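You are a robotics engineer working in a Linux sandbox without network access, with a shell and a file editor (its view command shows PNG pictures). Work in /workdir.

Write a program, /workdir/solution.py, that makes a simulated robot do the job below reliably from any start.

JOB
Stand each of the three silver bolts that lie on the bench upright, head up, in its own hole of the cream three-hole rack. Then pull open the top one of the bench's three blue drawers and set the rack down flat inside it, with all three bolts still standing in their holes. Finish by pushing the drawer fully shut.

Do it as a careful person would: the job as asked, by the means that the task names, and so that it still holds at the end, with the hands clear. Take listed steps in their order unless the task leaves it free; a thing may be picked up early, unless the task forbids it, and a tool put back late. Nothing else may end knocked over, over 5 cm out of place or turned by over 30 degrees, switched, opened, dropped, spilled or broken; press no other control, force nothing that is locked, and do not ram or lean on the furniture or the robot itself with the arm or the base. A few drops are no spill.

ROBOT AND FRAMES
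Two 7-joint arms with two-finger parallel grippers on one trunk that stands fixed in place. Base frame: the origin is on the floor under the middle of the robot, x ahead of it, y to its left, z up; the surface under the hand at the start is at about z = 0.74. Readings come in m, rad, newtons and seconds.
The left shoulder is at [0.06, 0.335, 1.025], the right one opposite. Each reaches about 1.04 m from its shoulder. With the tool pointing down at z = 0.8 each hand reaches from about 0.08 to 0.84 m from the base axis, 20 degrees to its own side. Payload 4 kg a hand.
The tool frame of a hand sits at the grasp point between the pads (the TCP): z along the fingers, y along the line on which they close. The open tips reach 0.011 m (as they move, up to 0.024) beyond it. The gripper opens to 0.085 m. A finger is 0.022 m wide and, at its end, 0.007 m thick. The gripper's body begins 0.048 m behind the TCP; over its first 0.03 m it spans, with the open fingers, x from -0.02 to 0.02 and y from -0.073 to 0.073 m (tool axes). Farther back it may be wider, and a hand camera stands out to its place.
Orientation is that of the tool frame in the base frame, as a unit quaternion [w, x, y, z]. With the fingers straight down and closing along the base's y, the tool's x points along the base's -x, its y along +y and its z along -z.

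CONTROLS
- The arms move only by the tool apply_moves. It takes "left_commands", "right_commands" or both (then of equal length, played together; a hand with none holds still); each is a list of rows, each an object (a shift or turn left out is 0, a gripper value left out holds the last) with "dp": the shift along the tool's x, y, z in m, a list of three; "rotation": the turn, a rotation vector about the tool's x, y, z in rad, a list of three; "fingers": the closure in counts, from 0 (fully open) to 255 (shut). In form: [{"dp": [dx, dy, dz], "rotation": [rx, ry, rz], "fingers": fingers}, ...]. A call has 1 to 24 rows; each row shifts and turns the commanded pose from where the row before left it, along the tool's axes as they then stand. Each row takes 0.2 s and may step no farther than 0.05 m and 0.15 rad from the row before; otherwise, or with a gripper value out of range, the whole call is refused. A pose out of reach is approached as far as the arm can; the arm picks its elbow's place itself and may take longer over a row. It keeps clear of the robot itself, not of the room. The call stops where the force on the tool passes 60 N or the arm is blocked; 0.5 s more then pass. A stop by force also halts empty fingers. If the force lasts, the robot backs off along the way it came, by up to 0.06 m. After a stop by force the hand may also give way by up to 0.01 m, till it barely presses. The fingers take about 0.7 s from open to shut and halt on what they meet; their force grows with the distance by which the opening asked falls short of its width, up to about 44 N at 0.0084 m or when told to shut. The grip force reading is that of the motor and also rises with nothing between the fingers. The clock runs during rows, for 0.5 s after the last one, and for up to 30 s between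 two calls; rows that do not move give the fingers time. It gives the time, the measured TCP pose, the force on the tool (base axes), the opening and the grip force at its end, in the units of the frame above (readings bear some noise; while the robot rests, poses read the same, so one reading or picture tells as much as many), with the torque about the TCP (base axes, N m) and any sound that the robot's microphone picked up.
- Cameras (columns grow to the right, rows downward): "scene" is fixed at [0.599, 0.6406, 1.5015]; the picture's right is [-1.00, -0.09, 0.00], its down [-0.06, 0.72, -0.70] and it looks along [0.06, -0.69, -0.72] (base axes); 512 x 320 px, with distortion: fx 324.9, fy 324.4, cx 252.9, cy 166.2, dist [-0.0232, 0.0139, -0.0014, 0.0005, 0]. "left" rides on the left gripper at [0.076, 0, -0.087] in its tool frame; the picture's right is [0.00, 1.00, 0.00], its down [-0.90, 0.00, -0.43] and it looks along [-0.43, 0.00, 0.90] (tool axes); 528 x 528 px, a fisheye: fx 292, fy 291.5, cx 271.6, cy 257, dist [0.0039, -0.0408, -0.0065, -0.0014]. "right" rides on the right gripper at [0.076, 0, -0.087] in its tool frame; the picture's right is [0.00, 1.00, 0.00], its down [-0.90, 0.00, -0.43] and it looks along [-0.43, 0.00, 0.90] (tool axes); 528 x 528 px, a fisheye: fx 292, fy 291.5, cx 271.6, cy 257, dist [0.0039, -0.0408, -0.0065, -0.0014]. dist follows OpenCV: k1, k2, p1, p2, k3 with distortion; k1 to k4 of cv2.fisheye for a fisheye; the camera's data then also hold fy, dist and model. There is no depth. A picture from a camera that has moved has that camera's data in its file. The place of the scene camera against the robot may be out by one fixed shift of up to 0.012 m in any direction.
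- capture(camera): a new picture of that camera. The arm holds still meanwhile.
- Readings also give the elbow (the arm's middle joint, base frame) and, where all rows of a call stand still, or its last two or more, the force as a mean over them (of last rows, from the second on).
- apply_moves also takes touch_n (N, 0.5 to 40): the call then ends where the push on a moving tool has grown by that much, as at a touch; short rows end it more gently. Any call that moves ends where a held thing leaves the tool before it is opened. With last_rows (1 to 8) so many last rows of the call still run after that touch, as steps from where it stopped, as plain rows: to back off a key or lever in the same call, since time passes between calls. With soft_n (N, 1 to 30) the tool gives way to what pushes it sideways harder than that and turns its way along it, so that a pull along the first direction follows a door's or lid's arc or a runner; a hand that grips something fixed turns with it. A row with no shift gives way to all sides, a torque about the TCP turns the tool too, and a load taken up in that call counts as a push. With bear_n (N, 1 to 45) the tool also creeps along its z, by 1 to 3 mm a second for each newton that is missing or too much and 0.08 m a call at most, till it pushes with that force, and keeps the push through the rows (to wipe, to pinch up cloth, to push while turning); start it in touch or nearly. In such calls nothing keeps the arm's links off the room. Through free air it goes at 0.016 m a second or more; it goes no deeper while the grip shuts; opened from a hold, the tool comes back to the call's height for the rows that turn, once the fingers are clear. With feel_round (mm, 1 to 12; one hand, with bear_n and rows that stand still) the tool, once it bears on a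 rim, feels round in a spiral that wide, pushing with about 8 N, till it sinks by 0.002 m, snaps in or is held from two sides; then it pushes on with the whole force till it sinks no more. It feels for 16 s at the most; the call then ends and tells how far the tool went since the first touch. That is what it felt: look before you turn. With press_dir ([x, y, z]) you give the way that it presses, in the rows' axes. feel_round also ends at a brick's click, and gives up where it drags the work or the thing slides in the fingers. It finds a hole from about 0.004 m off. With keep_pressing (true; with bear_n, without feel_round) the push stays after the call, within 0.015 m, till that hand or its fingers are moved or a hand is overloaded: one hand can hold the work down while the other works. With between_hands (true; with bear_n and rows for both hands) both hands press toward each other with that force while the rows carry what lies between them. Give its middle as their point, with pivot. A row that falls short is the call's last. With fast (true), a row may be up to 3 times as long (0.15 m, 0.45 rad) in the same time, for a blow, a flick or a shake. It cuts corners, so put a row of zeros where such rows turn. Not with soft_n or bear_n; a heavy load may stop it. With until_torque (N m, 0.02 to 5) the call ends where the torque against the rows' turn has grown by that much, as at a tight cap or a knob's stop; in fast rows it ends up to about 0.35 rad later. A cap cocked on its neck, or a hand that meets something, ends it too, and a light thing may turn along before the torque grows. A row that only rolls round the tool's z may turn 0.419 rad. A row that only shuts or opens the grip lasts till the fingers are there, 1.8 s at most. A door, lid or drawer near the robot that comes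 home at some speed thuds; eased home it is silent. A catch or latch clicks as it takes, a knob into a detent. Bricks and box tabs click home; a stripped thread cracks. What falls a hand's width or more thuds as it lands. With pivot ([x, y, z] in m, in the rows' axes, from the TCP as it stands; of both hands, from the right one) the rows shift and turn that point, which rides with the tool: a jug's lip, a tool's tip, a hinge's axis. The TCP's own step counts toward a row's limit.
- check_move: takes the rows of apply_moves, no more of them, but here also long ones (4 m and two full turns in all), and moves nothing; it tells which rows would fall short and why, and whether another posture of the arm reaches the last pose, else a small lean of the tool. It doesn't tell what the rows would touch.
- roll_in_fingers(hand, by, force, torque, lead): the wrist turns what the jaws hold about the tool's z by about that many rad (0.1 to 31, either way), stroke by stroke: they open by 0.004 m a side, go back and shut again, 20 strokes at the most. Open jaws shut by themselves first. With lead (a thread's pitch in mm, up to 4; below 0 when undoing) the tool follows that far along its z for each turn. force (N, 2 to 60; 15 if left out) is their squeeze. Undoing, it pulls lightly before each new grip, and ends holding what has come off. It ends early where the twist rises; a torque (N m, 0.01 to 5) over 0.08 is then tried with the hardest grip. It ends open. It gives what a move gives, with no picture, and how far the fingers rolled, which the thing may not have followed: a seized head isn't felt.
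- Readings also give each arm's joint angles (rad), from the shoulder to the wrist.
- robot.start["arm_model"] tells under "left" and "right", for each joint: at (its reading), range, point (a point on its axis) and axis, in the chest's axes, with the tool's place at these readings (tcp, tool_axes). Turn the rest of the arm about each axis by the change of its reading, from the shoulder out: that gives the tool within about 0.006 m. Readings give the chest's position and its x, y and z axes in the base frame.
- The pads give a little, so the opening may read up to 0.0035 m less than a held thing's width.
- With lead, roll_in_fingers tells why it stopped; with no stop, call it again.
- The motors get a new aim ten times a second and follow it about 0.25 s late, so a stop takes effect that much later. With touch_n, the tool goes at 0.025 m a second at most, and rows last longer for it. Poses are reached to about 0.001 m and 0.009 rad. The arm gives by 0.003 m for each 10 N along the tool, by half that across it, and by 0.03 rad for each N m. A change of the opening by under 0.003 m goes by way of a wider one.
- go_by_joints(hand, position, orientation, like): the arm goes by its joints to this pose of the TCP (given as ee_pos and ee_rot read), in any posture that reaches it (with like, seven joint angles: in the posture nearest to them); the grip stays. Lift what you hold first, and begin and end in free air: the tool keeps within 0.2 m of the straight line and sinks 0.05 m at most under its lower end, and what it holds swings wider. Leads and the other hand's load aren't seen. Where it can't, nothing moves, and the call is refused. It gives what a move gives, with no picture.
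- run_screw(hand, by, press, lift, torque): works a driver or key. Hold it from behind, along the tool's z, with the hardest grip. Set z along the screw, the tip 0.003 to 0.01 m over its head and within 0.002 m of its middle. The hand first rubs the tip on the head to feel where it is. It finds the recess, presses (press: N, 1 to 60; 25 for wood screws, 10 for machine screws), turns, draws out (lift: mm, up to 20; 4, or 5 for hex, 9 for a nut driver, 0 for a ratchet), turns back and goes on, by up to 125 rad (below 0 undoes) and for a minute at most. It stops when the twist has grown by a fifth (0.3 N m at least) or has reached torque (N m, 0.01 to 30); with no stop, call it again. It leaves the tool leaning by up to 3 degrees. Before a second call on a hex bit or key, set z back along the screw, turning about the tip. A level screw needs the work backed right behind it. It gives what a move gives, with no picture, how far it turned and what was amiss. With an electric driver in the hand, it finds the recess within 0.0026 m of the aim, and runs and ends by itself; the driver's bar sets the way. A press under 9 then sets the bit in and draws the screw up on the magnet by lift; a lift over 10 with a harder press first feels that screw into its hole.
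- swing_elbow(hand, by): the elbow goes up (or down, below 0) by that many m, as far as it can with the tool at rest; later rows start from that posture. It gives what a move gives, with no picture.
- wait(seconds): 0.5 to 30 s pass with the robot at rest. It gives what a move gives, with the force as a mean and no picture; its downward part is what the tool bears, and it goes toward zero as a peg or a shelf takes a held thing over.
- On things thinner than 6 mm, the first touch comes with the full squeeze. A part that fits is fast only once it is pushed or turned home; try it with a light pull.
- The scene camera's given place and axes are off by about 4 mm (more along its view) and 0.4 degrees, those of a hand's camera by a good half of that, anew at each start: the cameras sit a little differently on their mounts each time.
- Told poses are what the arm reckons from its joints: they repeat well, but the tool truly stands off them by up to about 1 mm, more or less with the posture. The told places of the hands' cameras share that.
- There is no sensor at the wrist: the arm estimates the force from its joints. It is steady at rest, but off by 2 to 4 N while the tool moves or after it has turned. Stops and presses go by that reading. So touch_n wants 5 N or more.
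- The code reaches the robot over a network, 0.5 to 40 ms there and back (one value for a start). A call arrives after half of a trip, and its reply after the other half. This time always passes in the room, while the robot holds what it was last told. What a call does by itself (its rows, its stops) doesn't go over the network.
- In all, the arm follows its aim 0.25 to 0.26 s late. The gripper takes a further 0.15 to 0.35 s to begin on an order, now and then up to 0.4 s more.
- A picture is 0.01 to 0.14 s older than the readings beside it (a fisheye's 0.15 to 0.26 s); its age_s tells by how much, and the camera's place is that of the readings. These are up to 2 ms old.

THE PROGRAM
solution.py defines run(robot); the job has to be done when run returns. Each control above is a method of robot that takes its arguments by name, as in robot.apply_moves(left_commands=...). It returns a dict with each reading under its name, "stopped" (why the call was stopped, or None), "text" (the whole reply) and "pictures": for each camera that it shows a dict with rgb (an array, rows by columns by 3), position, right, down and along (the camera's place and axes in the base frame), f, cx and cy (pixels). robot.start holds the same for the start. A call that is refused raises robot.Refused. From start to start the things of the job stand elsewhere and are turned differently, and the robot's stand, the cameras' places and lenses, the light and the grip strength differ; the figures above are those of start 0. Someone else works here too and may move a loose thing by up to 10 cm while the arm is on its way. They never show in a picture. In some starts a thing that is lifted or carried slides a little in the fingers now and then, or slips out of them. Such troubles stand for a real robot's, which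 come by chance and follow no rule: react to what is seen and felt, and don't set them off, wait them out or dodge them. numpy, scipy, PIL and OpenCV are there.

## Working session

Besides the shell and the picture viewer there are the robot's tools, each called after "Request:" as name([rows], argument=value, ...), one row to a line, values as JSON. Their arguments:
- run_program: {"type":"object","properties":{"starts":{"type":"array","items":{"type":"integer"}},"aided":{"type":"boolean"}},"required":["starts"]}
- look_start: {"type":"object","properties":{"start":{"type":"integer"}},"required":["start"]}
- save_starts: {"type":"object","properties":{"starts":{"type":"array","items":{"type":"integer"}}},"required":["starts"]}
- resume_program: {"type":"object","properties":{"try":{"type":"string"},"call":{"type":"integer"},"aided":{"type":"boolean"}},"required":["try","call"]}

Start 0 reads:
clock: 0.0
left_ee_pos: [0.5268, 0.1329, 0.9941]
left_ee_rot: [-0.001, 0.0, 1.0, -0.001]
left_wrist_force: [0.0, 0.0, 0.0]
left_torque: [0.0, 0.0, 0.0]
left_opening: 0.0852
left_finger_force: 0.1
left_joint angles: [0.047, 0.586, -0.613, 1.33, 0.332, 1.328, 2.482]
left_elbow: [0.2903, 0.3261, 1.377]
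right_ee_pos: [0.4469, -0.3096, 1.0339]
right_ee_rot: [0.001, 0.0, 1.0, 0.0]
right_wrist_force: [0.0, 0.0, 0.0]
right_torque: [0.0, 0.0, 0.0]
right_opening: 0.0852
right_finger_force: 0.0
right_joint angles: [-0.843, 0.681, -1.569, 1.637, 0.682, 1.517, 2.374]
right_elbow: [0.224, -0.5319, 1.356]
chest position: [0.0, -0.0, 1.0247]
chest axes: [[1.0, 0.0, 0.0], [0.0, 1.0, 0.0], [0.0, 0.0, 1.0]]
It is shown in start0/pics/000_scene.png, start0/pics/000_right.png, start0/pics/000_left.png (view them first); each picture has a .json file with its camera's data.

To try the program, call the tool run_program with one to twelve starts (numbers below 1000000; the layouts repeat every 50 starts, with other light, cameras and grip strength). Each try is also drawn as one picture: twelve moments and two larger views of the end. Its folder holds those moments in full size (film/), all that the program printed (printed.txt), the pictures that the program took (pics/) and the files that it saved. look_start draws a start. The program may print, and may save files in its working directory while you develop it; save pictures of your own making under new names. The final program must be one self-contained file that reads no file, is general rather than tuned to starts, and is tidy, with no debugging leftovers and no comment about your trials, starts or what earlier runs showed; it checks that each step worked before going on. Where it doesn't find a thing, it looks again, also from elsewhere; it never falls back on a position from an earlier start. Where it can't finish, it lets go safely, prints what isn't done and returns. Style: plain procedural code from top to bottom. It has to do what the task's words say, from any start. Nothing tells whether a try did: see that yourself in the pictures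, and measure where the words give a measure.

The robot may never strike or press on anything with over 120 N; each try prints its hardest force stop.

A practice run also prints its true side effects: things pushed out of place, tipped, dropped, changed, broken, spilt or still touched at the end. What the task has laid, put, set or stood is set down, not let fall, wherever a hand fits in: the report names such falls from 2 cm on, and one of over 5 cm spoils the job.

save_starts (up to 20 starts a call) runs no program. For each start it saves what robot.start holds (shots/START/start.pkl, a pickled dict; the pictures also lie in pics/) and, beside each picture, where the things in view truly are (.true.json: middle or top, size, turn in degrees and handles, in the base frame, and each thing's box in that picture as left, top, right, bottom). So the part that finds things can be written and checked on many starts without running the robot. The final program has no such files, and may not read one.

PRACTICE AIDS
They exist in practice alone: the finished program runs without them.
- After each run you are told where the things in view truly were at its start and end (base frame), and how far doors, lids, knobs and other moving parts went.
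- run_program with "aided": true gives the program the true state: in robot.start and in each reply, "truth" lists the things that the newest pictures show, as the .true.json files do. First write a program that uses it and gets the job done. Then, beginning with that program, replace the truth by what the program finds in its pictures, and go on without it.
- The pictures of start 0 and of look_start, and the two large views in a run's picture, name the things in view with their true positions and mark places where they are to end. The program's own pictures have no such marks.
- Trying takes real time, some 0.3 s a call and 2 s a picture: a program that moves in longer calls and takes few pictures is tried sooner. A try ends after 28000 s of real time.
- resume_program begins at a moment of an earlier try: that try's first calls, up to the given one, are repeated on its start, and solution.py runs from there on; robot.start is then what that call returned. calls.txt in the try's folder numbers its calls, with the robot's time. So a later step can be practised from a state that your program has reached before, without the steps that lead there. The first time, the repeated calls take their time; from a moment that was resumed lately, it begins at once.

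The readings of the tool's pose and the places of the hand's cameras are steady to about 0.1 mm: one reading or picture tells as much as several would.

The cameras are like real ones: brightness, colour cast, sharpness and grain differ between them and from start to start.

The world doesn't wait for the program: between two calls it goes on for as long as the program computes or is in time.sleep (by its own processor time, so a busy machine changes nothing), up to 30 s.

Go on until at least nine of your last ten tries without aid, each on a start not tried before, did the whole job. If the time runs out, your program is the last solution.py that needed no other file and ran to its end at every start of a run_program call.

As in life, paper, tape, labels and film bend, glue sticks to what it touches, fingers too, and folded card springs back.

```bash
cd /workdir; ls -laR . | head -50; cat start0/pics/*.json; nproc; python3 -c "import cv2, scipy, numpy; print(cv2.__version__, scipy.__version__, numpy.__version__)"; pip list 2>/dev/null
```

```text
.:
total 16
drwxr-xr-x  4 agent agent 4096 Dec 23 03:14 .
drwxr-xr-x 22 root  root  4096 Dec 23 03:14 ..
drwxr-xr-x  2 agent agent 4096 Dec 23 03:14 pics
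drwxr-xr-x  3 agent agent 4096 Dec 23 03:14 start0

./pics:
total 8
drwxr-xr-x 2 agent agent 4096 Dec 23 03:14 .
drwxr-xr-x 4 agent agent 4096 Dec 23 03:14 ..

./start0:
total 12
drwxr-xr-x 3 agent agent 4096 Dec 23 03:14 .
drwxr-xr-x 4 agent agent 4096 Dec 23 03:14 ..
drwxr-xr-x 2 agent agent 4096 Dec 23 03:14 pics

./start0/pics:
total 1040
drwxr-xr-x 2 agent agent   4096 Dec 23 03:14 .
drwxr-xr-x 3 agent agent   4096 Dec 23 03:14 ..
-rw-r--r-- 1 agent agent    273 Jan  1  1970 000_left.json
-rw-r--r-- 1 agent agent 417288 Jan  1  1970 000_left.png
-rw-r--r-- 1 agent agent    275 Jan  1  1970 000_right.json
-rw-r--r-- 1 agent agent 395327 Jan  1  1970 000_right.png
-rw-r--r-- 1 agent agent    277 Jan  1  1970 000_scene.json
-rw-r--r-- 1 agent agent 226729 Jan  1  1970 000_scene.png
{"position": [0.4504, 0.1326, 1.0815], "right": [-0.0018, 1.0, -0.0015], "down": [0.903, 0.0023, 0.4297], "along": [0.4297, -0.0006, -0.903], "f": 292.0, "cx": 271.6, "cy": 257.0, "fy": 291.5, "dist": [0.0039, -0.0408, -0.0065, -0.0014], "model": "fisheye", "age_s": 0.222}{"position": [0.3702, -0.3099, 1.1207], "right": [-0.0004, 1.0, 0.0013], "down": [0.9019, -0.0001, 0.4318], "along": [0.4318, 0.0013, -0.9019], "f": 292.0, "cx": 271.6, "cy": 257.0, "fy": 291.5, "dist": [0.0039, -0.0408, -0.0065, -0.0014], "model": "fisheye", "age_s": 0.213}{"position": [0.599, 0.6406, 1.5015], "right": [-0.9962, -0.0873, 0.0], "down": [-0.0627, 0.7156, -0.6957], "along": [0.0608, -0.6931, -0.7183], "f": 324.9, "cx": 252.9, "cy": 166.2, "fy": 324.4, "dist": [-0.0232, 0.0139, -0.0014, 0.0005, 0], "model": "radial", "age_s": 0.021}2
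4.12.0 1.16.1 2.3.5
```

View /workdir/start0/pics/000_scene.png

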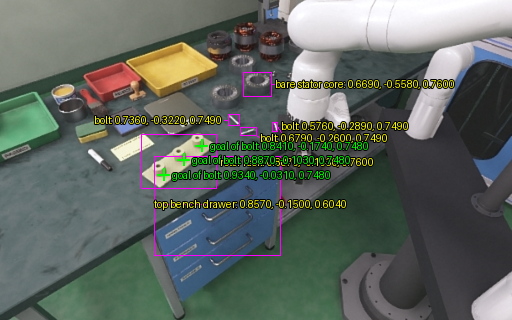

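View /workdir/start0/pics/000_right.png

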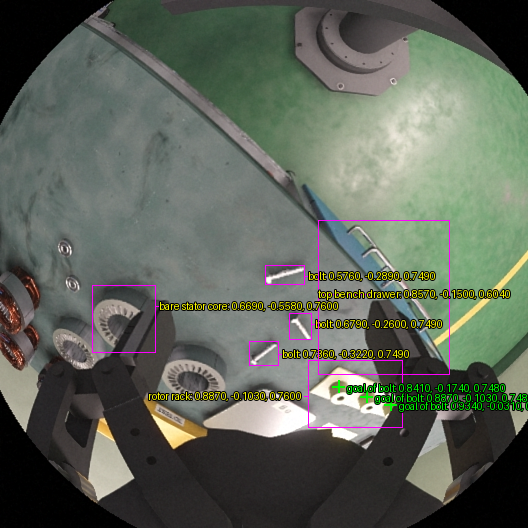

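View /workdir/start0/pics/000_left.png

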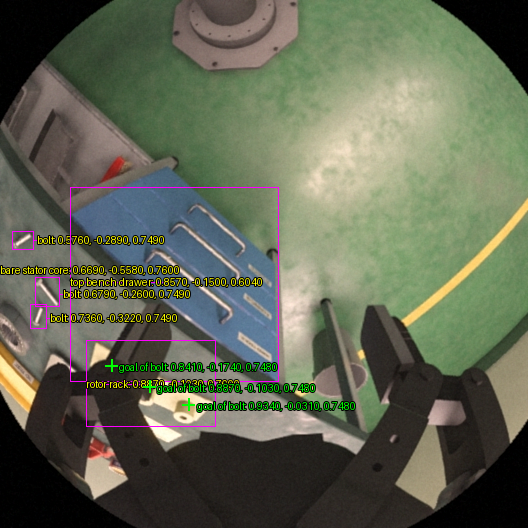

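Request:
save_starts(starts=[0,1,2,3,4,5,6,7,8,9,10,11,12,13,14,15,16,17,18,19])

```text
shots/0: start.pkl, pics/000_scene.true.json, pics/000_right.true.json, pics/000_left.true.json
shots/1: start.pkl, pics/000_scene.true.json, pics/000_right.true.json, pics/000_left.true.json
shots/2: start.pkl, pics/000_scene.true.json, pics/000_right.true.json, pics/000_left.true.json
shots/3: start.pkl, pics/000_scene.true.json, pics/000_right.true.json, pics/000_left.true.json
shots/4: start.pkl, pics/000_scene.true.json, pics/000_right.true.json, pics/000_left.true.json
shots/5: start.pkl, pics/000_scene.true.json, pics/000_right.true.json, pics/000_left.true.json
shots/6: start.pkl, pics/000_scene.true.json, pics/000_right.true.json, pics/000_left.true.json
shots/7: start.pkl, pics/000_scene.true.json, pics/000_right.true.json, pics/000_left.true.json
shots/8: start.pkl, pics/000_scene.true.json, pics/000_right.true.json, pics/000_left.true.json
shots/9: start.pkl, pics/000_scene.true.json, pics/000_right.true.json, pics/000_left.true.json
shots/10: start.pkl, pics/000_scene.true.json, pics/000_right.true.json, pics/000_left.true.json
shots/11: start.pkl, pics/000_scene.true.json, pics/000_right.true.json, pics/000_left.true.json
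shots/12: start.pkl, pics/000_scene.true.json, pics/000_right.true.json, pics/000_left.true.json
shots/13: start.pkl, pics/000_scene.true.json, pics/000_right.true.json, pics/000_left.true.json
shots/14: start.pkl, pics/000_scene.true.json, pics/000_right.true.json, pics/000_left.true.json
shots/15: start.pkl, pics/000_scene.true.json, pics/000_right.true.json, pics/000_left.true.json
shots/16: start.pkl, pics/000_scene.true.json, pics/000_right.true.json, pics/000_left.true.json
shots/17: start.pkl, pics/000_scene.true.json, pics/000_right.true.json, pics/000_left.true.json
shots/18: start.pkl, pics/000_scene.true.json, pics/000_right.true.json, pics/000_left.true.json
shots/19: start.pkl, pics/000_scene.true.json, pics/000_right.true.json, pics/000_left.true.json
```

Request:
save_starts(starts=[20,21,22,23,24,25,26,27,28,29,30,31,32,33,34,35,36,37,38,39])

```text
shots/20: start.pkl, pics/000_scene.true.json, pics/000_right.true.json, pics/000_left.true.json
shots/21: start.pkl, pics/000_scene.true.json, pics/000_right.true.json, pics/000_left.true.json
shots/22: start.pkl, pics/000_scene.true.json, pics/000_right.true.json, pics/000_left.true.json
shots/23: start.pkl, pics/000_scene.true.json, pics/000_right.true.json, pics/000_left.true.json
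shots/24: start.pkl, pics/000_scene.true.json, pics/000_right.true.json, pics/000_left.true.json
shots/25: start.pkl, pics/000_scene.true.json, pics/000_right.true.json, pics/000_left.true.json
shots/26: start.pkl, pics/000_scene.true.json, pics/000_right.true.json, pics/000_left.true.json
shots/27: start.pkl, pics/000_scene.true.json, pics/000_right.true.json, pics/000_left.true.json
shots/28: start.pkl, pics/000_scene.true.json, pics/000_right.true.json, pics/000_left.true.json
shots/29: start.pkl, pics/000_scene.true.json, pics/000_right.true.json, pics/000_left.true.json
shots/30: start.pkl, pics/000_scene.true.json, pics/000_right.true.json, pics/000_left.true.json
shots/31: start.pkl, pics/000_scene.true.json, pics/000_right.true.json, pics/000_left.true.json
shots/32: start.pkl, pics/000_scene.true.json, pics/000_right.true.json, pics/000_left.true.json
shots/33: start.pkl, pics/000_scene.true.json, pics/000_right.true.json, pics/000_left.true.json
shots/34: start.pkl, pics/000_scene.true.json, pics/000_right.true.json, pics/000_left.true.json
shots/35: start.pkl, pics/000_scene.true.json, pics/000_right.true.json, pics/000_left.true.json
shots/36: start.pkl, pics/000_scene.true.json, pics/000_right.true.json, pics/000_left.true.json
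shots/37: start.pkl, pics/000_scene.true.json, pics/000_right.true.json, pics/000_left.true.json
shots/38: start.pkl, pics/000_scene.true.json, pics/000_right.true.json, pics/000_left.true.json
shots/39: start.pkl, pics/000_scene.true.json, pics/000_right.true.json, pics/000_left.true.json
```

```bash
cd /workdir; ls shots/0 shots/0/pics; cat shots/0/pics/000_scene.true.json; echo; cat shots/1/pics/000_scene.true.json; echo; python3 -c "
import pickle
s=pickle.load(open('shots/0/start.pkl','rb'))
for k,v in s.items():
    if k=='pictures':
        for c,p in v.items():
            print(c,{a:(b if a!='rgb' else b.shape) for a,b in p.items()})
    else: print(k,':',v)
"
```

```text
shots/0:
pics
start.pkl

shots/0/pics:
000_left.json
000_left.png
000_left.true.json
000_right.json
000_right.png
000_right.true.json
000_scene.json
000_scene.png
000_scene.true.json
{"time_s": 0.0, "things": [{"name": "bolt", "centre": [0.679, -0.26, 0.749], "size": [0.058, 0.02, 0.017], "yaw": 28.0, "tilt": 0, "foot_top_z": [0.74, 0.757], "box": [240, 127, 256, 135]}, {"name": "first rack hole", "top": [0.934, -0.031, 0.748], "size": [0.015, 0.015], "yaw": 147.0}, {"name": "bolt", "centre": [0.736, -0.322, 0.749], "size": [0.058, 0.02, 0.017], "yaw": 133.0, "tilt": 0, "foot_top_z": [0.74, 0.757], "box": [228, 114, 239, 125]}, {"name": "second rack hole", "top": [0.887, -0.103, 0.748], "size": [0.015, 0.015], "yaw": 147.0}, {"name": "bolt", "centre": [0.576, -0.289, 0.749], "size": [0.058, 0.02, 0.017], "yaw": 104.0, "tilt": 0, "foot_top_z": [0.74, 0.757], "box": [272, 122, 277, 131]}, {"name": "third rack hole", "top": [0.841, -0.174, 0.748], "size": [0.015, 0.015], "yaw": 147.0}, {"name": "top bench drawer", "centre": [0.857, -0.15, 0.604], "handles": [[0.705, 0.002, 0.645]], "moves": "slides",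 "axis": [-0.71, 0.71, 0.0], "now": 0.0, "shut_open": [0.0, 0.42], "box": [154, 156, 280, 255]}, {"name": "rotor rack", "centre": [0.887, -0.103, 0.76], "size": [0.09, 0.25, 0.04], "yaw": 147.0, "tilt": 0, "foot_top_z": [0.74, 0.78], "box": [141, 134, 216, 188]}, {"name": "bare stator core", "centre": [0.669, -0.558, 0.76], "size": [0.12, 0.12, 0.04], "yaw": -144.0, "tilt": 0, "foot_top_z": [0.74, 0.78], "box": [243, 72, 271, 96]}]}
{"time_s": 0.0, "things": [{"name": "bolt", "centre": [0.769, 0.245, 0.749], "size": [0.058, 0.02, 0.017], "yaw": 4.0, "tilt": 0, "foot_top_z": [0.74, 0.757], "box": [265, 109, 275, 118]}, {"name": "first rack hole", "top": [0.718, 0.712, 0.748], "size": [0.015, 0.015], "yaw": 143.0}, {"name": "bolt", "centre": [0.652, 0.466, 0.749], "size": [0.058, 0.02, 0.017], "yaw": 52.0, "tilt": 0, "foot_top_z": [0.74, 0.757], "box": [224, 146, 240, 152]}, {"name": "second rack hole", "top": [0.666, 0.644, 0.748], "size": [0.015, 0.015], "yaw": 143.0}, {"name": "bolt", "centre": [0.753, 0.154, 0.749], "size": [0.058, 0.02, 0.017], "yaw": -68.0, "tilt": 0, "foot_top_z": [0.74, 0.757], "box": [285, 106, 295, 114]}, {"name": "third rack hole", "top": [0.615, 0.576, 0.748], "size": [0.015, 0.015], "yaw": 143.0}, {"name": "top bench drawer", "centre": [0.762, 0.55, 0.604], "handles": [[0.547, 0.55, 0.645]], "moves": "slides", "axis": [-1.0, 0.0, 0.0], "now": 0.0, "shut_open": [0.0, 0.42], "box": [150, 155, 279, 226]}, {"name": "rotor rack", "centre": [0.666, 0.644, 0.76], "size": [0.09, 0.25, 0.04], "yaw": 143.0, "tilt": 0, "foot_top_z": [0.74, 0.78], "box": [145, 149, 222, 177]}]}
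stopped : None
text : clock: 0.0
left_ee_pos: [0.5268, 0.1329, 0.9941]
left_ee_rot: [-0.001, 0.0, 1.0, -0.001]
left_wrist_force: [0.0, 0.0, 0.0]
left_torque: [0.0, 0.0, 0.0]
left_opening: 0.0852
left_finger_force: 0.1
left_joint angles: [0.047, 0.586, -0.613, 1.33, 0.332, 1.328, 2.482]
left_elbow: [0.2903, 0.3261, 1.377]
right_ee_pos: [0.4469, -0.3096, 1.0339]
right_ee_rot: [0.001, 0.0, 1.0, 0.0]
right_wrist_force: [0.0, 0.0, 0.0]
right_torque: [0.0, 0.0, 0.0]
right_opening: 0.0852
right_finger_force: 0.0
right_joint angles: [-0.843, 0.681, -1.569, 1.637, 0.682, 1.517, 2.374]
right_elbow: [0.224, -0.5319, 1.356]
chest position: [0.0, -0.0, 1.0247]
chest axes: [[1.0, 0.0, 0.0], [0.0, 1.0, 0.0], [0.0, 0.0, 1.0]]
clock : 0.0
left_ee_pos : [0.5268, 0.1329, 0.9941]
left_ee_rot : [-0.001, 0.0, 1.0, -0.001]
left_wrist_force : [0.0, 0.0, 0.0]
left_torque : [0.0, 0.0, 0.0]
left_opening : 0.0852
left_finger_force : 0.1
left_joint angles : [0.047, 0.586, -0.613, 1.33, 0.332, 1.328, 2.482]
left_elbow : [0.2903, 0.3261, 1.377]
right_ee_pos : [0.4469, -0.3096, 1.0339]
right_ee_rot : [0.001, 0.0, 1.0, 0.0]
right_wrist_force : [0.0, 0.0, 0.0]
right_torque : [0.0, 0.0, 0.0]
right_opening : 0.0852
right_finger_force : 0.0
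right_joint angles : [-0.843, 0.681, -1.569, 1.637, 0.682, 1.517, 2.374]
right_elbow : [0.224, -0.5319, 1.356]
chest position : [0.0, -0.0, 1.0247]
chest axes : [[1.0, 0.0, 0.0], [0.0, 1.0, 0.0], [0.0, 0.0, 1.0]]
scene {'position': array([0.599 , 0.6406, 1.5015]), 'right': array([-0.9962, -0.0873,  0.    ]), 'down': array([-0.0627,  0.7156, -0.6957]), 'along': array([ 0.0608, -0.6931, -0.7183]), 'f': 324.9, 'cx': 252.9, 'cy': 166.2, 'fy': 324.4, 'dist': array([-0.0232,  0.0139, -0.0014,  0.0005,  0.    ]), 'model': 'radial', 'age_s': 0.021, 'rgb': (320, 512, 3)}
right {'position': array([ 0.3702, -0.3099,  1.1207]), 'right': array([-4.0e-04,  1.0e+00,  1.3e-03]), 'down': array([ 9.019e-01, -1.000e-04,  4.318e-01]), 'along': array([ 0.4318,  0.0013, -0.9019]), 'f': 292.0, 'cx': 271.6, 'cy': 257.0, 'fy': 291.5, 'dist': array([ 0.0039, -0.0408, -0.0065, -0.0014]), 'model': 'fisheye', 'age_s': 0.213, 'rgb': (528, 528, 3)}
left {'position': array([0.4504, 0.1326, 1.0815]), 'right': array([-0.0018,  1.    , -0.0015]), 'down': array([0.903 , 0.0023, 0.4297]), 'along': array([ 4.297e-01, -6.000e-04, -9.030e-01]), 'f': 292.0, 'cx': 271.6, 'cy': 257.0, 'fy': 291.5, 'dist': array([ 0.0039, -0.0408, -0.0065, -0.0014]), 'model': 'fisheye', 'age_s': 0.222, 'rgb': (528, 528, 3)}
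arm_model : {'left': {'at': [0.04712, 0.58608, -0.61244, 1.33012, 0.33179, 1.3275, 2.48133], 'range': [[-3.05433, 3.05433], [-2.19911, 2.19911], [-3.05433, 3.05433], [0.03491, 2.53073], [-3.05433, 3.05433], [-2.04204, 2.04204], [-3.05433, 3.05433]], 'point': [[0.06, 0.33, -0.1284], [0.0603, 0.3354, 0.0], [0.1768, 0.3363, 0.1753], [0.2897, 0.3257, 0.3526], [0.4463, 0.1966, 0.3043], [0.5274, 0.1335, 0.2788], [0.5271, 0.1331, 0.1114]], 'axis': [[0.0, 0.0, -1.0], [0.047, 0.9989, 0.0], [0.5525, -0.026, 0.8331], [0.5169, 0.7948, -0.318], [0.7667, -0.595, -0.241], [0.6127, 0.7903, -0.0019], [-0.0012, -0.0015, -1.0]], 'slides': [False, False, False, False, False, False, False], 'tcp': [0.5269, 0.1329, -0.0307], 'tool_axes': [[-1.0, -0.0008, 0.0012], [-0.0008, 1.0, -0.0015], [-0.0012, -0.0015, -1.0]]}, 'right': {'at': [-0.84299, 0.68103, -1.56923, 1.63642, 0.6826, 1.51739, 2.3733], 'range': [[-3.05433, 3.05433], [-2.19911, 2.19911], [-3.05433, 3.05433], [0.03491, 2.53073], [-3.05433, 3.05433], [-2.04204, 2.04204], [-3.05433, 3.05433]], 'point': [[0.06, -0.33, -0.1284], [0.056, -0.3336, 0.0], [0.1393, -0.4367, 0.1635], [0.2241, -0.5319, 0.3309], [0.3706, -0.3836, 0.3241], [0.4466, -0.31, 0.3186], [0.4467, -0.3098, 0.1512]], 'axis': [[0.0, 0.0, 1.0], [0.7467, 0.6652, 0.0], [-0.4188, 0.4701, -0.7769], [-0.5157, 0.5812, 0.6296], [-0.7184, -0.6937, 0.0519], [-0.6946, 0.7194, -0.0004], [-0.0013, -0.0007, 1.0]], 'slides': [False, False, False, False, False, False, False], 'tcp': [0.4469, -0.3097, 0.0091], 'tool_axes': [[-1.0, 0.0004, -0.0013], [0.0004, 1.0, 0.0007], [0.0013, 0.0007, -1.0]]}}
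```

```bash
cd /workdir; mkdir -p tmp; python3 -c "
import cv2, numpy as np
for g in range(4):
    ims=[cv2.imread(f'shots/{i}/pics/000_scene.png') for i in range(g*12,min(40,g*12+12))]
    for i,im in enumerate(ims): cv2.putText(im,str(g*12+i),(5,20),0,0.7,(0,255,255),2)
    while len(ims)<12: ims.append(ims[0]*0)
    cv2.imwrite(f'tmp/m{g}.png',np.vstack([np.hstack(ims[r*3:r*3+3]) for r in range(4)]))
"
```

```text
(no output)
```

View /workdir/tmp/m0.png

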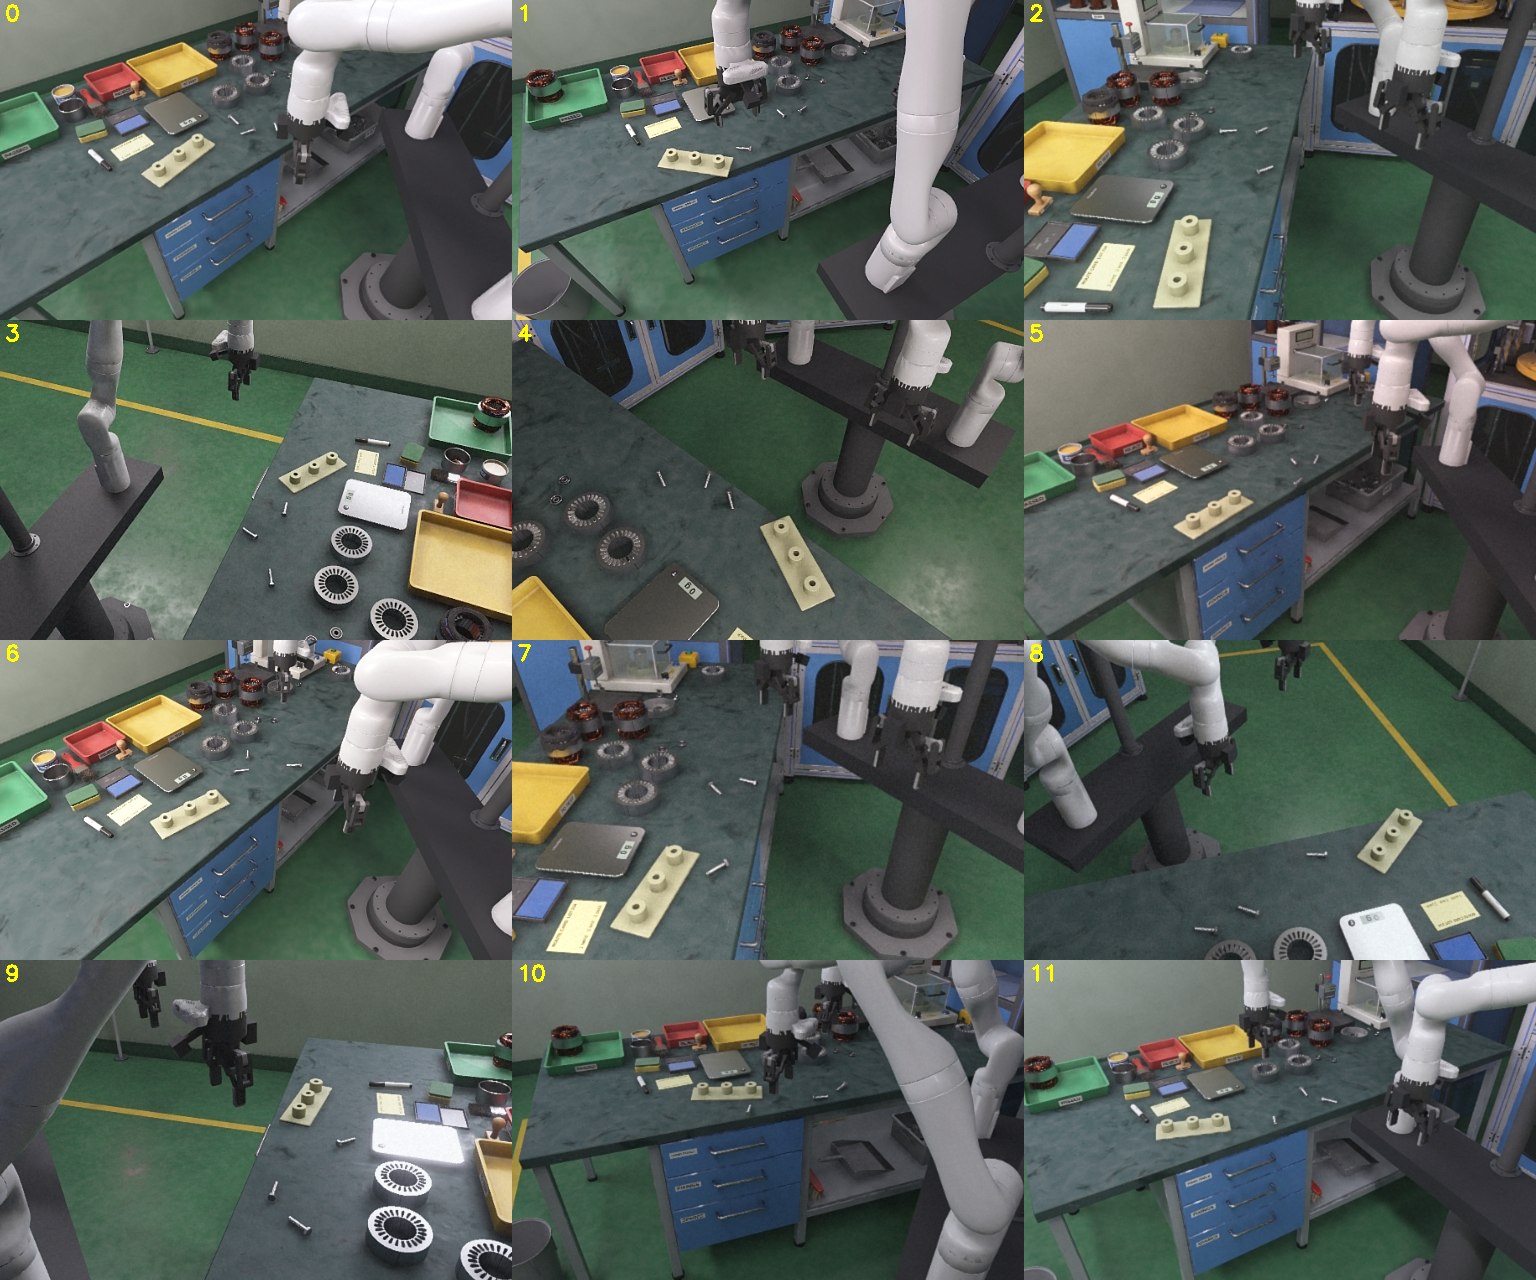

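```bash
cd /workdir; cat > tmp/tab.py <<'E'
import json,pickle,numpy as np
names=set()
for i in range(40):
    T={}
    for c in ['scene','left','right']:
        for t in json.load(open(f'shots/{i}/pics/000_{c}.true.json'))['things']:
            T[(t['name'],tuple(t.get('centre',t.get('top'))))]=t; names.add(t['name'])
    T=list(T.values())
    s=pickle.load(open(f'shots/{i}/start.pkl','rb'))
    d=[t for t in T if 'drawer' in t['name']]
    r=[t for t in T if t['name']=='rotor rack'][0]
    b=[t for t in T if t['name']=='bolt']
    print(i,'H',d[0]['handles'][0] if d else None,d[0]['axis'][:2] if d else None,'rack',r['centre'],r['yaw'],r['size'],'b',[(x['centre'][:2],x['yaw']) for x in b],set(tuple(x['size']) for x in b),'L',np.round(s['left_ee_pos'],2),'R',np.round(s['right_ee_pos'],2), s['text'].split('\n')[-2])
print(names)
E
python3 tmp/tab.py
```

```text
0 H [0.705, 0.002, 0.645] [-0.71, 0.71] rack [0.887, -0.103, 0.76] 147.0 [0.09, 0.25, 0.04] b [([0.679, -0.26], 28.0), ([0.736, -0.322], 133.0), ([0.576, -0.289], 104.0)] {(0.058, 0.02, 0.017)} L [0.53 0.13 0.99] R [ 0.45 -0.31  1.03] chest position: [0.0, -0.0, 1.0247]
1 H [0.547, 0.55, 0.645] [-1.0, 0.0] rack [0.666, 0.644, 0.76] 143.0 [0.09, 0.25, 0.04] b [([0.769, 0.245], 4.0), ([0.652, 0.466], 52.0), ([0.753, 0.154], -68.0)] {(0.058, 0.02, 0.017)} L [0.45 0.56 1.07] R [0.37 0.06 1.01] chest position: [-0.0001, -0.0001, 1.0248]
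2 H [0.74, -0.033, 0.645] [-0.71, 0.71] rack [0.957, -0.097, 0.76] 146.0 [0.09, 0.25, 0.04] b [([0.504, -0.465], -170.0), ([0.624, -0.271], 179.0), ([0.595, -0.528], 154.0)] {(0.058, 0.02, 0.017)} L [0.54 0.09 1.01] R [ 0.46 -0.29  1.04] chest position: [-0.0002, 0.0, 1.0249]
3 H [0.497, 0.6, 0.645] [-1.0, 0.0] rack [0.688, 0.626, 0.76] 145.0 [0.09, 0.25, 0.04] b [([0.687, 0.154], 114.0), ([0.648, 0.418], 98.0), ([0.574, 0.284], 157.0)] {(0.058, 0.02, 0.017)} L [0.44 0.57 1.07] R [ 0.52 -0.45  1.07] chest position: [-0.0, -0.0, 1.0249]
4 H [0.647, 0.1, 0.645] [-1.0, 0.0] rack [0.756, 0.183, 0.76] 154.0 [0.09, 0.25, 0.04] b [([0.722, -0.168], 29.0), ([0.808, -0.273], 67.0), ([0.732, -0.066], 54.0)] {(0.058, 0.02, 0.017)} L [0.49 0.23 1.04] R [ 0.52 -0.17  1.03] chest position: [-0.0, -0.0001, 1.0248]
5 H [0.776, 0.002, 0.645] [-0.71, 0.71] rack [0.928, -0.002, 0.76] -43.0 [0.09, 0.25, 0.04] b [([0.658, -0.183], -121.0), ([0.577, -0.342], 68.0), ([0.659, -0.328], -75.0)] {(0.058, 0.02, 0.017)} L [0.51 0.2  1.03] R [ 0.47 -0.27  1.02] chest position: [0.0, -0.0001, 1.0247]
6 H [0.74, 0.037, 0.645] [-0.71, 0.71] rack [0.896, -0.083, 0.76] 124.0 [0.09, 0.25, 0.04] b [([0.726, -0.285], -172.0), ([0.524, -0.308], -6.0), ([0.696, -0.378], -95.0)] {(0.058, 0.02, 0.017)} L [0.51 0.19 1.02] R [ 0.57 -0.4   0.99] chest position: [-0.0, 0.0, 1.0248]
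7 H [0.74, 0.037, 0.645] [-0.71, 0.71] rack [0.925, -0.099, 0.76] 125.0 [0.09, 0.25, 0.04] b [([0.791, -0.067], -2.0), ([0.622, -0.332], 88.0), ([0.523, -0.308], -65.0)] {(0.058, 0.02, 0.017)} L [0.52 0.17 1.03] R [ 0.5  -0.21  1.02] chest position: [0.0001, 0.0001, 1.0249]
8 H [0.776, 0.073, 0.645] [-0.71, 0.71] rack [0.93, 0.071, 0.76] 171.0 [0.09, 0.25, 0.04] b [([0.629, -0.434], -157.0), ([0.692, -0.339], -173.0), ([0.765, -0.093], -156.0)] {(0.058, 0.02, 0.017)} L [0.49 0.23 1.06] R [ 0.51 -0.18  0.98] chest position: [0.0, 0.0001, 1.0246]
9 H [0.74, 0.037, 0.645] [-0.71, 0.71] rack [0.882, 0.013, 0.76] 126.0 [0.09, 0.25, 0.04] b [([0.577, -0.276], 45.0), ([0.563, -0.392], 99.0), ([0.844, -0.209], -2.0)] {(0.058, 0.02, 0.017)} L [0.49 0.23 1.01] R [ 0.47 -0.27  1.03] chest position: [-0.0001, -0.0001, 1.0248]
10 H [0.74, -0.033, 0.645] [-0.71, 0.71] rack [0.873, -0.19, 0.76] 118.0 [0.09, 0.25, 0.04] b [([0.52, -0.406], 76.0), ([0.747, -0.122], -72.0), ([0.562, -0.302], -137.0)] {(0.058, 0.02, 0.017)} L [0.54 0.08 1.  ] R [ 0.56 -0.33  1.  ] chest position: [-0.0, -0.0001, 1.0247]
11 H [0.55, -0.497, 0.645] [0.0, 1.0] rack [0.678, -0.682, 0.76] -109.0 [0.09, 0.25, 0.04] b [([0.419, -0.57], -115.0), ([0.222, -0.685], 80.0), ([0.176, -0.584], 129.0)] {(0.058, 0.02, 0.017)} L [ 0.37 -0.04  1.02] R [ 0.46 -0.59  1.02] chest position: [-0.0, 0.0, 1.025]
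12 H [0.74, -0.033, 0.645] [-0.71, 0.71] rack [0.898, -0.154, 0.76] 124.0 [0.09, 0.25, 0.04] b [([0.6, -0.302], 121.0), ([0.665, -0.399], -109.0), ([0.552, -0.45], -82.0)] {(0.058, 0.02, 0.017)} L [0.54 0.05 1.07] R [ 0.5  -0.38  1.07] chest position: [-0.0002, -0.0, 1.0248]
13 H [0.811, 0.037, 0.645] [-0.71, 0.71] rack [0.909, -0.081, 0.76] -41.0 [0.09, 0.25, 0.04] b [([0.966, -0.171], 96.0), ([0.75, -0.342], -66.0), ([0.65, -0.255], -64.0)] {(0.058, 0.02, 0.017)} L [0.45 0.11 1.06] R [ 0.5  -0.32  0.98] chest position: [0.0001, -0.0001, 1.0246]
14 H [0.74, 0.037, 0.645] [-0.71, 0.71] rack [0.945, -0.045, 0.76] 151.0 [0.09, 0.25, 0.04] b [([0.521, -0.364], -109.0), ([0.536, -0.252], 99.0), ([0.706, -0.227], -123.0)] {(0.058, 0.02, 0.017)} L [0.5  0.22 1.06] R [ 0.49 -0.23  1.  ] chest position: [-0.0001, 0.0, 1.0249]
15 H [0.74, 0.037, 0.645] [-0.71, 0.71] rack [0.831, -0.204, 0.76] 139.0 [0.09, 0.25, 0.04] b [([0.65, -0.421], 12.0), ([0.535, -0.384], 48.0), ([0.724, -0.068], 75.0)] {(0.058, 0.02, 0.017)} L [0.52 0.15 0.96] R [ 0.52 -0.35  1.02] chest position: [-0.0, -0.0001, 1.0248]
16 H [0.74, 0.037, 0.645] [-0.71, 0.71] rack [0.865, -0.034, 0.76] 12.0 [0.09, 0.25, 0.04] b [([0.542, -0.402], 151.0), ([0.721, -0.095], -3.0), ([0.652, -0.124], 70.0)] {(0.058, 0.02, 0.017)} L [0.54 0.21 0.96] R [ 0.48 -0.26  1.06] chest position: [-0.0001, 0.0, 1.0249]
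17 H [0.74, 0.037, 0.645] [-0.71, 0.71] rack [0.8, -0.166, 0.76] -79.0 [0.09, 0.25, 0.04] b [([0.745, -0.026], 50.0), ([0.626, -0.326], -11.0), ([0.582, -0.221], -17.0)] {(0.058, 0.02, 0.017)} L [0.53 0.12 0.98] R [ 0.5  -0.22  1.04] chest position: [0.0001, -0.0001, 1.0248]
18 H [0.497, 0.55, 0.645] [-1.0, 0.0] rack [0.647, 0.51, 0.76] 176.0 [0.09, 0.25, 0.04] b [([0.581, 0.22], 8.0), ([0.608, 0.141], 54.0), ([0.74, 0.182], 34.0)] {(0.058, 0.02, 0.017)} L [0.51 0.56 1.02] R [0.37 0.04 1.03] chest position: [-0.0, -0.0002, 1.0246]
19 H [0.74, 0.037, 0.645] [-0.71, 0.71] rack [0.909, -0.078, 0.76] -18.0 [0.09, 0.25, 0.04] b [([0.626, -0.44], -135.0), ([0.724, -0.054], -151.0), ([0.641, -0.277], -57.0)] {(0.058, 0.02, 0.017)} L [0.51 0.19 1.01] R [ 0.5  -0.21  1.06] chest position: [-0.0001, 0.0001, 1.0249]
20 H [0.74, 0.037, 0.645] [-0.71, 0.71] rack [0.805, -0.083, 0.76] -8.0 [0.09, 0.25, 0.04] b [([0.533, -0.427], 12.0), ([0.661, -0.235], 134.0), ([0.56, -0.222], -12.0)] {(0.058, 0.02, 0.017)} L [0.45 0.1  1.06] R [ 0.5  -0.22  1.05] chest position: [0.0002, -0.0001, 1.0249]
21 H [0.776, 0.002, 0.645] [-0.71, 0.71] rack [0.727, -0.339, 0.76] 150.0 [0.09, 0.25, 0.04] b [([0.612, -0.472], -177.0), ([0.565, -0.295], 161.0), ([0.603, -0.26], 147.0)] {(0.058, 0.02, 0.017)} L [0.46 0.01 0.96] R [ 0.45 -0.43  1.03] chest position: [-0.0001, -0.0002, 1.0249]
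22 H [0.776, 0.073, 0.645] [-0.71, 0.71] rack [0.901, 0.008, 0.76] -152.0 [0.09, 0.25, 0.04] b [([0.604, -0.245], 47.0), ([0.524, -0.288], 37.0), ([0.713, -0.098], 42.0)] {(0.058, 0.02, 0.017)} L [0.54 0.22 0.99] R [ 0.5  -0.21  0.98] chest position: [0.0001, 0.0001, 1.0249]
23 H [0.74, 0.037, 0.645] [-0.71, 0.71] rack [0.808, -0.097, 0.76] -117.0 [0.09, 0.25, 0.04] b [([0.742, -0.332], 91.0), ([0.579, -0.342], -80.0), ([0.677, -0.39], -44.0)] {(0.058, 0.02, 0.017)} L [0.51 0.18 1.  ] R [ 0.35 -0.7   0.99] chest position: [-0.0001, 0.0, 1.0249]
24 H [0.55, -0.497, 0.645] [0.0, 1.0] rack [0.638, -0.726, 0.76] 88.0 [0.09, 0.25, 0.04] b [([0.269, -0.718], 109.0), ([0.497, -0.611], 2.0), ([0.109, -0.69], -77.0)] {(0.058, 0.02, 0.017)} L [ 0.46 -0.07  1.07] R [ 0.21 -0.78  0.97] chest position: [-0.0001, -0.0002, 1.0247]
25 H [0.776, 0.002, 0.645] [-0.71, 0.71] rack [0.908, -0.144, 0.76] -73.0 [0.09, 0.25, 0.04] b [([0.596, -0.385], -54.0), ([0.553, -0.322], -166.0), ([0.648, -0.325], 77.0)] {(0.058, 0.02, 0.017)} L [0.52 0.16 1.01] R [ 0.5  -0.35  1.02] chest position: [-0.0001, -0.0002, 1.0247]
26 H [0.74, 0.037, 0.645] [-0.71, 0.71] rack [0.859, -0.076, 0.76] 155.0 [0.09, 0.25, 0.04] b [([0.668, -0.316], 123.0), ([0.683, -0.143], 140.0), ([0.583, -0.204], 58.0)] {(0.058, 0.02, 0.017)} L [0.53 0.13 0.97] R [ 0.47 -0.27  1.01] chest position: [0.0, -0.0001, 1.0248]
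27 H [0.67, -0.033, 0.645] [-0.71, 0.71] rack [0.866, -0.057, 0.76] -104.0 [0.09, 0.25, 0.04] b [([0.657, -0.18], -92.0), ([0.614, -0.414], -70.0), ([0.519, -0.433], 127.0)] {(0.058, 0.02, 0.017)} L [0.52 0.16 1.02] R [ 0.51 -0.36  0.98] chest position: [0.0, -0.0001, 1.0248]
28 H [0.599, 0.104, 0.645] [-0.71, -0.71] rack [0.612, 0.358, 0.76] -51.0 [0.09, 0.25, 0.04] b [([0.751, 0.065], 19.0), ([0.92, -0.03], -31.0), ([0.751, 0.184], -131.0)] {(0.058, 0.02, 0.017)} L [0.53 0.41 1.04] R [ 0.46 -0.04  0.96] chest position: [0.0002, -0.0, 1.0248]
29 H [0.776, 0.002, 0.645] [-0.71, 0.71] rack [0.949, -0.055, 0.76] -169.0 [0.09, 0.25, 0.04] b [([0.576, -0.409], 26.0), ([0.642, -0.214], 124.0), ([0.704, -0.4], 93.0)] {(0.058, 0.02, 0.017)} L [0.52 0.16 1.03] R [ 0.48 -0.26  1.03] chest position: [0.0001, 0.0, 1.025]
30 H [0.5, -0.497, 0.645] [0.0, 1.0] rack [0.645, -0.673, 0.76] 102.0 [0.09, 0.25, 0.04] b [([0.376, -0.633], 79.0), ([0.156, -0.618], -48.0), ([0.361, -0.762], 8.0)] {(0.058, 0.02, 0.017)} L [ 0.38 -0.03  1.06] R [ 0.44 -0.52  1.07] chest position: [0.0001, 0.0, 1.0248]
31 H [0.74, 0.037, 0.645] [-0.71, 0.71] rack [0.916, 0.029, 0.76] -63.0 [0.09, 0.25, 0.04] b [([0.715, -0.33], 130.0), ([0.657, -0.223], 134.0), ([0.714, -0.092], 42.0)] {(0.058, 0.02, 0.017)} L [0.51 0.2  1.03] R [ 0.52 -0.17  1.02] chest position: [-0.0002, 0.0001, 1.0248]
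32 H [0.705, 0.002, 0.645] [-0.71, 0.71] rack [0.854, -0.123, 0.76] -56.0 [0.09, 0.25, 0.04] b [([0.499, -0.385], -46.0), ([0.588, -0.288], -140.0), ([0.636, -0.397], 38.0)] {(0.058, 0.02, 0.017)} L [0.45 0.11 1.05] R [ 0.44 -0.32  1.06] chest position: [-0.0002, -0.0001, 1.0246]
33 H [0.776, 0.073, 0.645] [-0.71, 0.71] rack [0.923, 0.031, 0.76] 44.0 [0.09, 0.25, 0.04] b [([0.691, -0.213], 104.0), ([0.631, -0.287], -93.0), ([0.735, -0.083], 146.0)] {(0.058, 0.02, 0.017)} L [0.52 0.25 0.97] R [ 0.52 -0.16  1.03] chest position: [-0.0001, -0.0001, 1.0248]
34 H [0.776, 0.002, 0.645] [-0.71, 0.71] rack [0.98, 0.0, 0.76] -12.0 [0.09, 0.25, 0.04] b [([0.807, -0.152], -41.0), ([0.755, -0.177], -99.0), ([0.625, -0.345], -177.0)] {(0.058, 0.02, 0.017)} L [0.49 0.23 1.05] R [ 0.49 -0.24  1.02] chest position: [-0.0001, -0.0001, 1.0249]
35 H [0.776, 0.073, 0.645] [-0.71, 0.71] rack [0.884, -0.106, 0.76] 135.0 [0.09, 0.25, 0.04] b [([0.819, -0.021], 157.0), ([0.695, -0.24], 67.0), ([0.749, -0.084], -167.0)] {(0.058, 0.02, 0.017)} L [0.52 0.15 0.98] R [ 0.5  -0.21  1.03] chest position: [-0.0001, 0.0001, 1.0247]
36 H [0.74, -0.033, 0.645] [-0.71, 0.71] rack [0.817, -0.194, 0.76] 42.0 [0.09, 0.25, 0.04] b [([0.567, -0.284], -24.0), ([0.675, -0.272], 47.0), ([0.646, -0.363], -176.0)] {(0.058, 0.02, 0.017)} L [0.45 0.1  1.06] R [ 0.47 -0.28  1.07] chest position: [-0.0, -0.0, 1.0248]
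37 H [0.811, 0.037, 0.645] [-0.71, 0.71] rack [0.96, -0.005, 0.76] -146.0 [0.09, 0.25, 0.04] b [([0.693, -0.313], 25.0), ([0.624, -0.279], -58.0), ([0.764, -0.123], 7.0)] {(0.058, 0.02, 0.017)} L [0.52 0.15 1.03] R [ 0.51 -0.19  0.99] chest position: [0.0001, -0.0001, 1.0247]
38 H [0.776, 0.002, 0.645] [-0.71, 0.71] rack [0.884, -0.177, 0.76] 135.0 [0.09, 0.25, 0.04] b [([0.815, -0.109], 14.0), ([0.877, -0.035], -38.0), ([0.686, -0.419], -177.0)] {(0.058, 0.02, 0.017)} L [0.43 0.17 1.06] R [ 0.47 -0.28  1.03] chest position: [0.0001, -0.0001, 1.0249]
39 H [0.705, 0.002, 0.645] [-0.71, 0.71] rack [0.84, -0.099, 0.76] 55.0 [0.09, 0.25, 0.04] b [([0.523, -0.447], 117.0), ([0.691, -0.175], -93.0), ([0.529, -0.341], 63.0)] {(0.058, 0.02, 0.017)} L [0.54 0.09 0.98] R [ 0.5  -0.32  1.  ] chest position: [0.0, -0.0001, 1.0249]
{'rotor rack', 'kitchen scale', 'kitchen scale tare button', 'ball bearing', 'marker pen', 'second rack hole', 'tester power switch', 'first rack hole', 'bare stator core', 'route card', 'wound stator', 'top bench drawer', 'bolt', 'sponge', 'end shield', 'third rack hole'}
```

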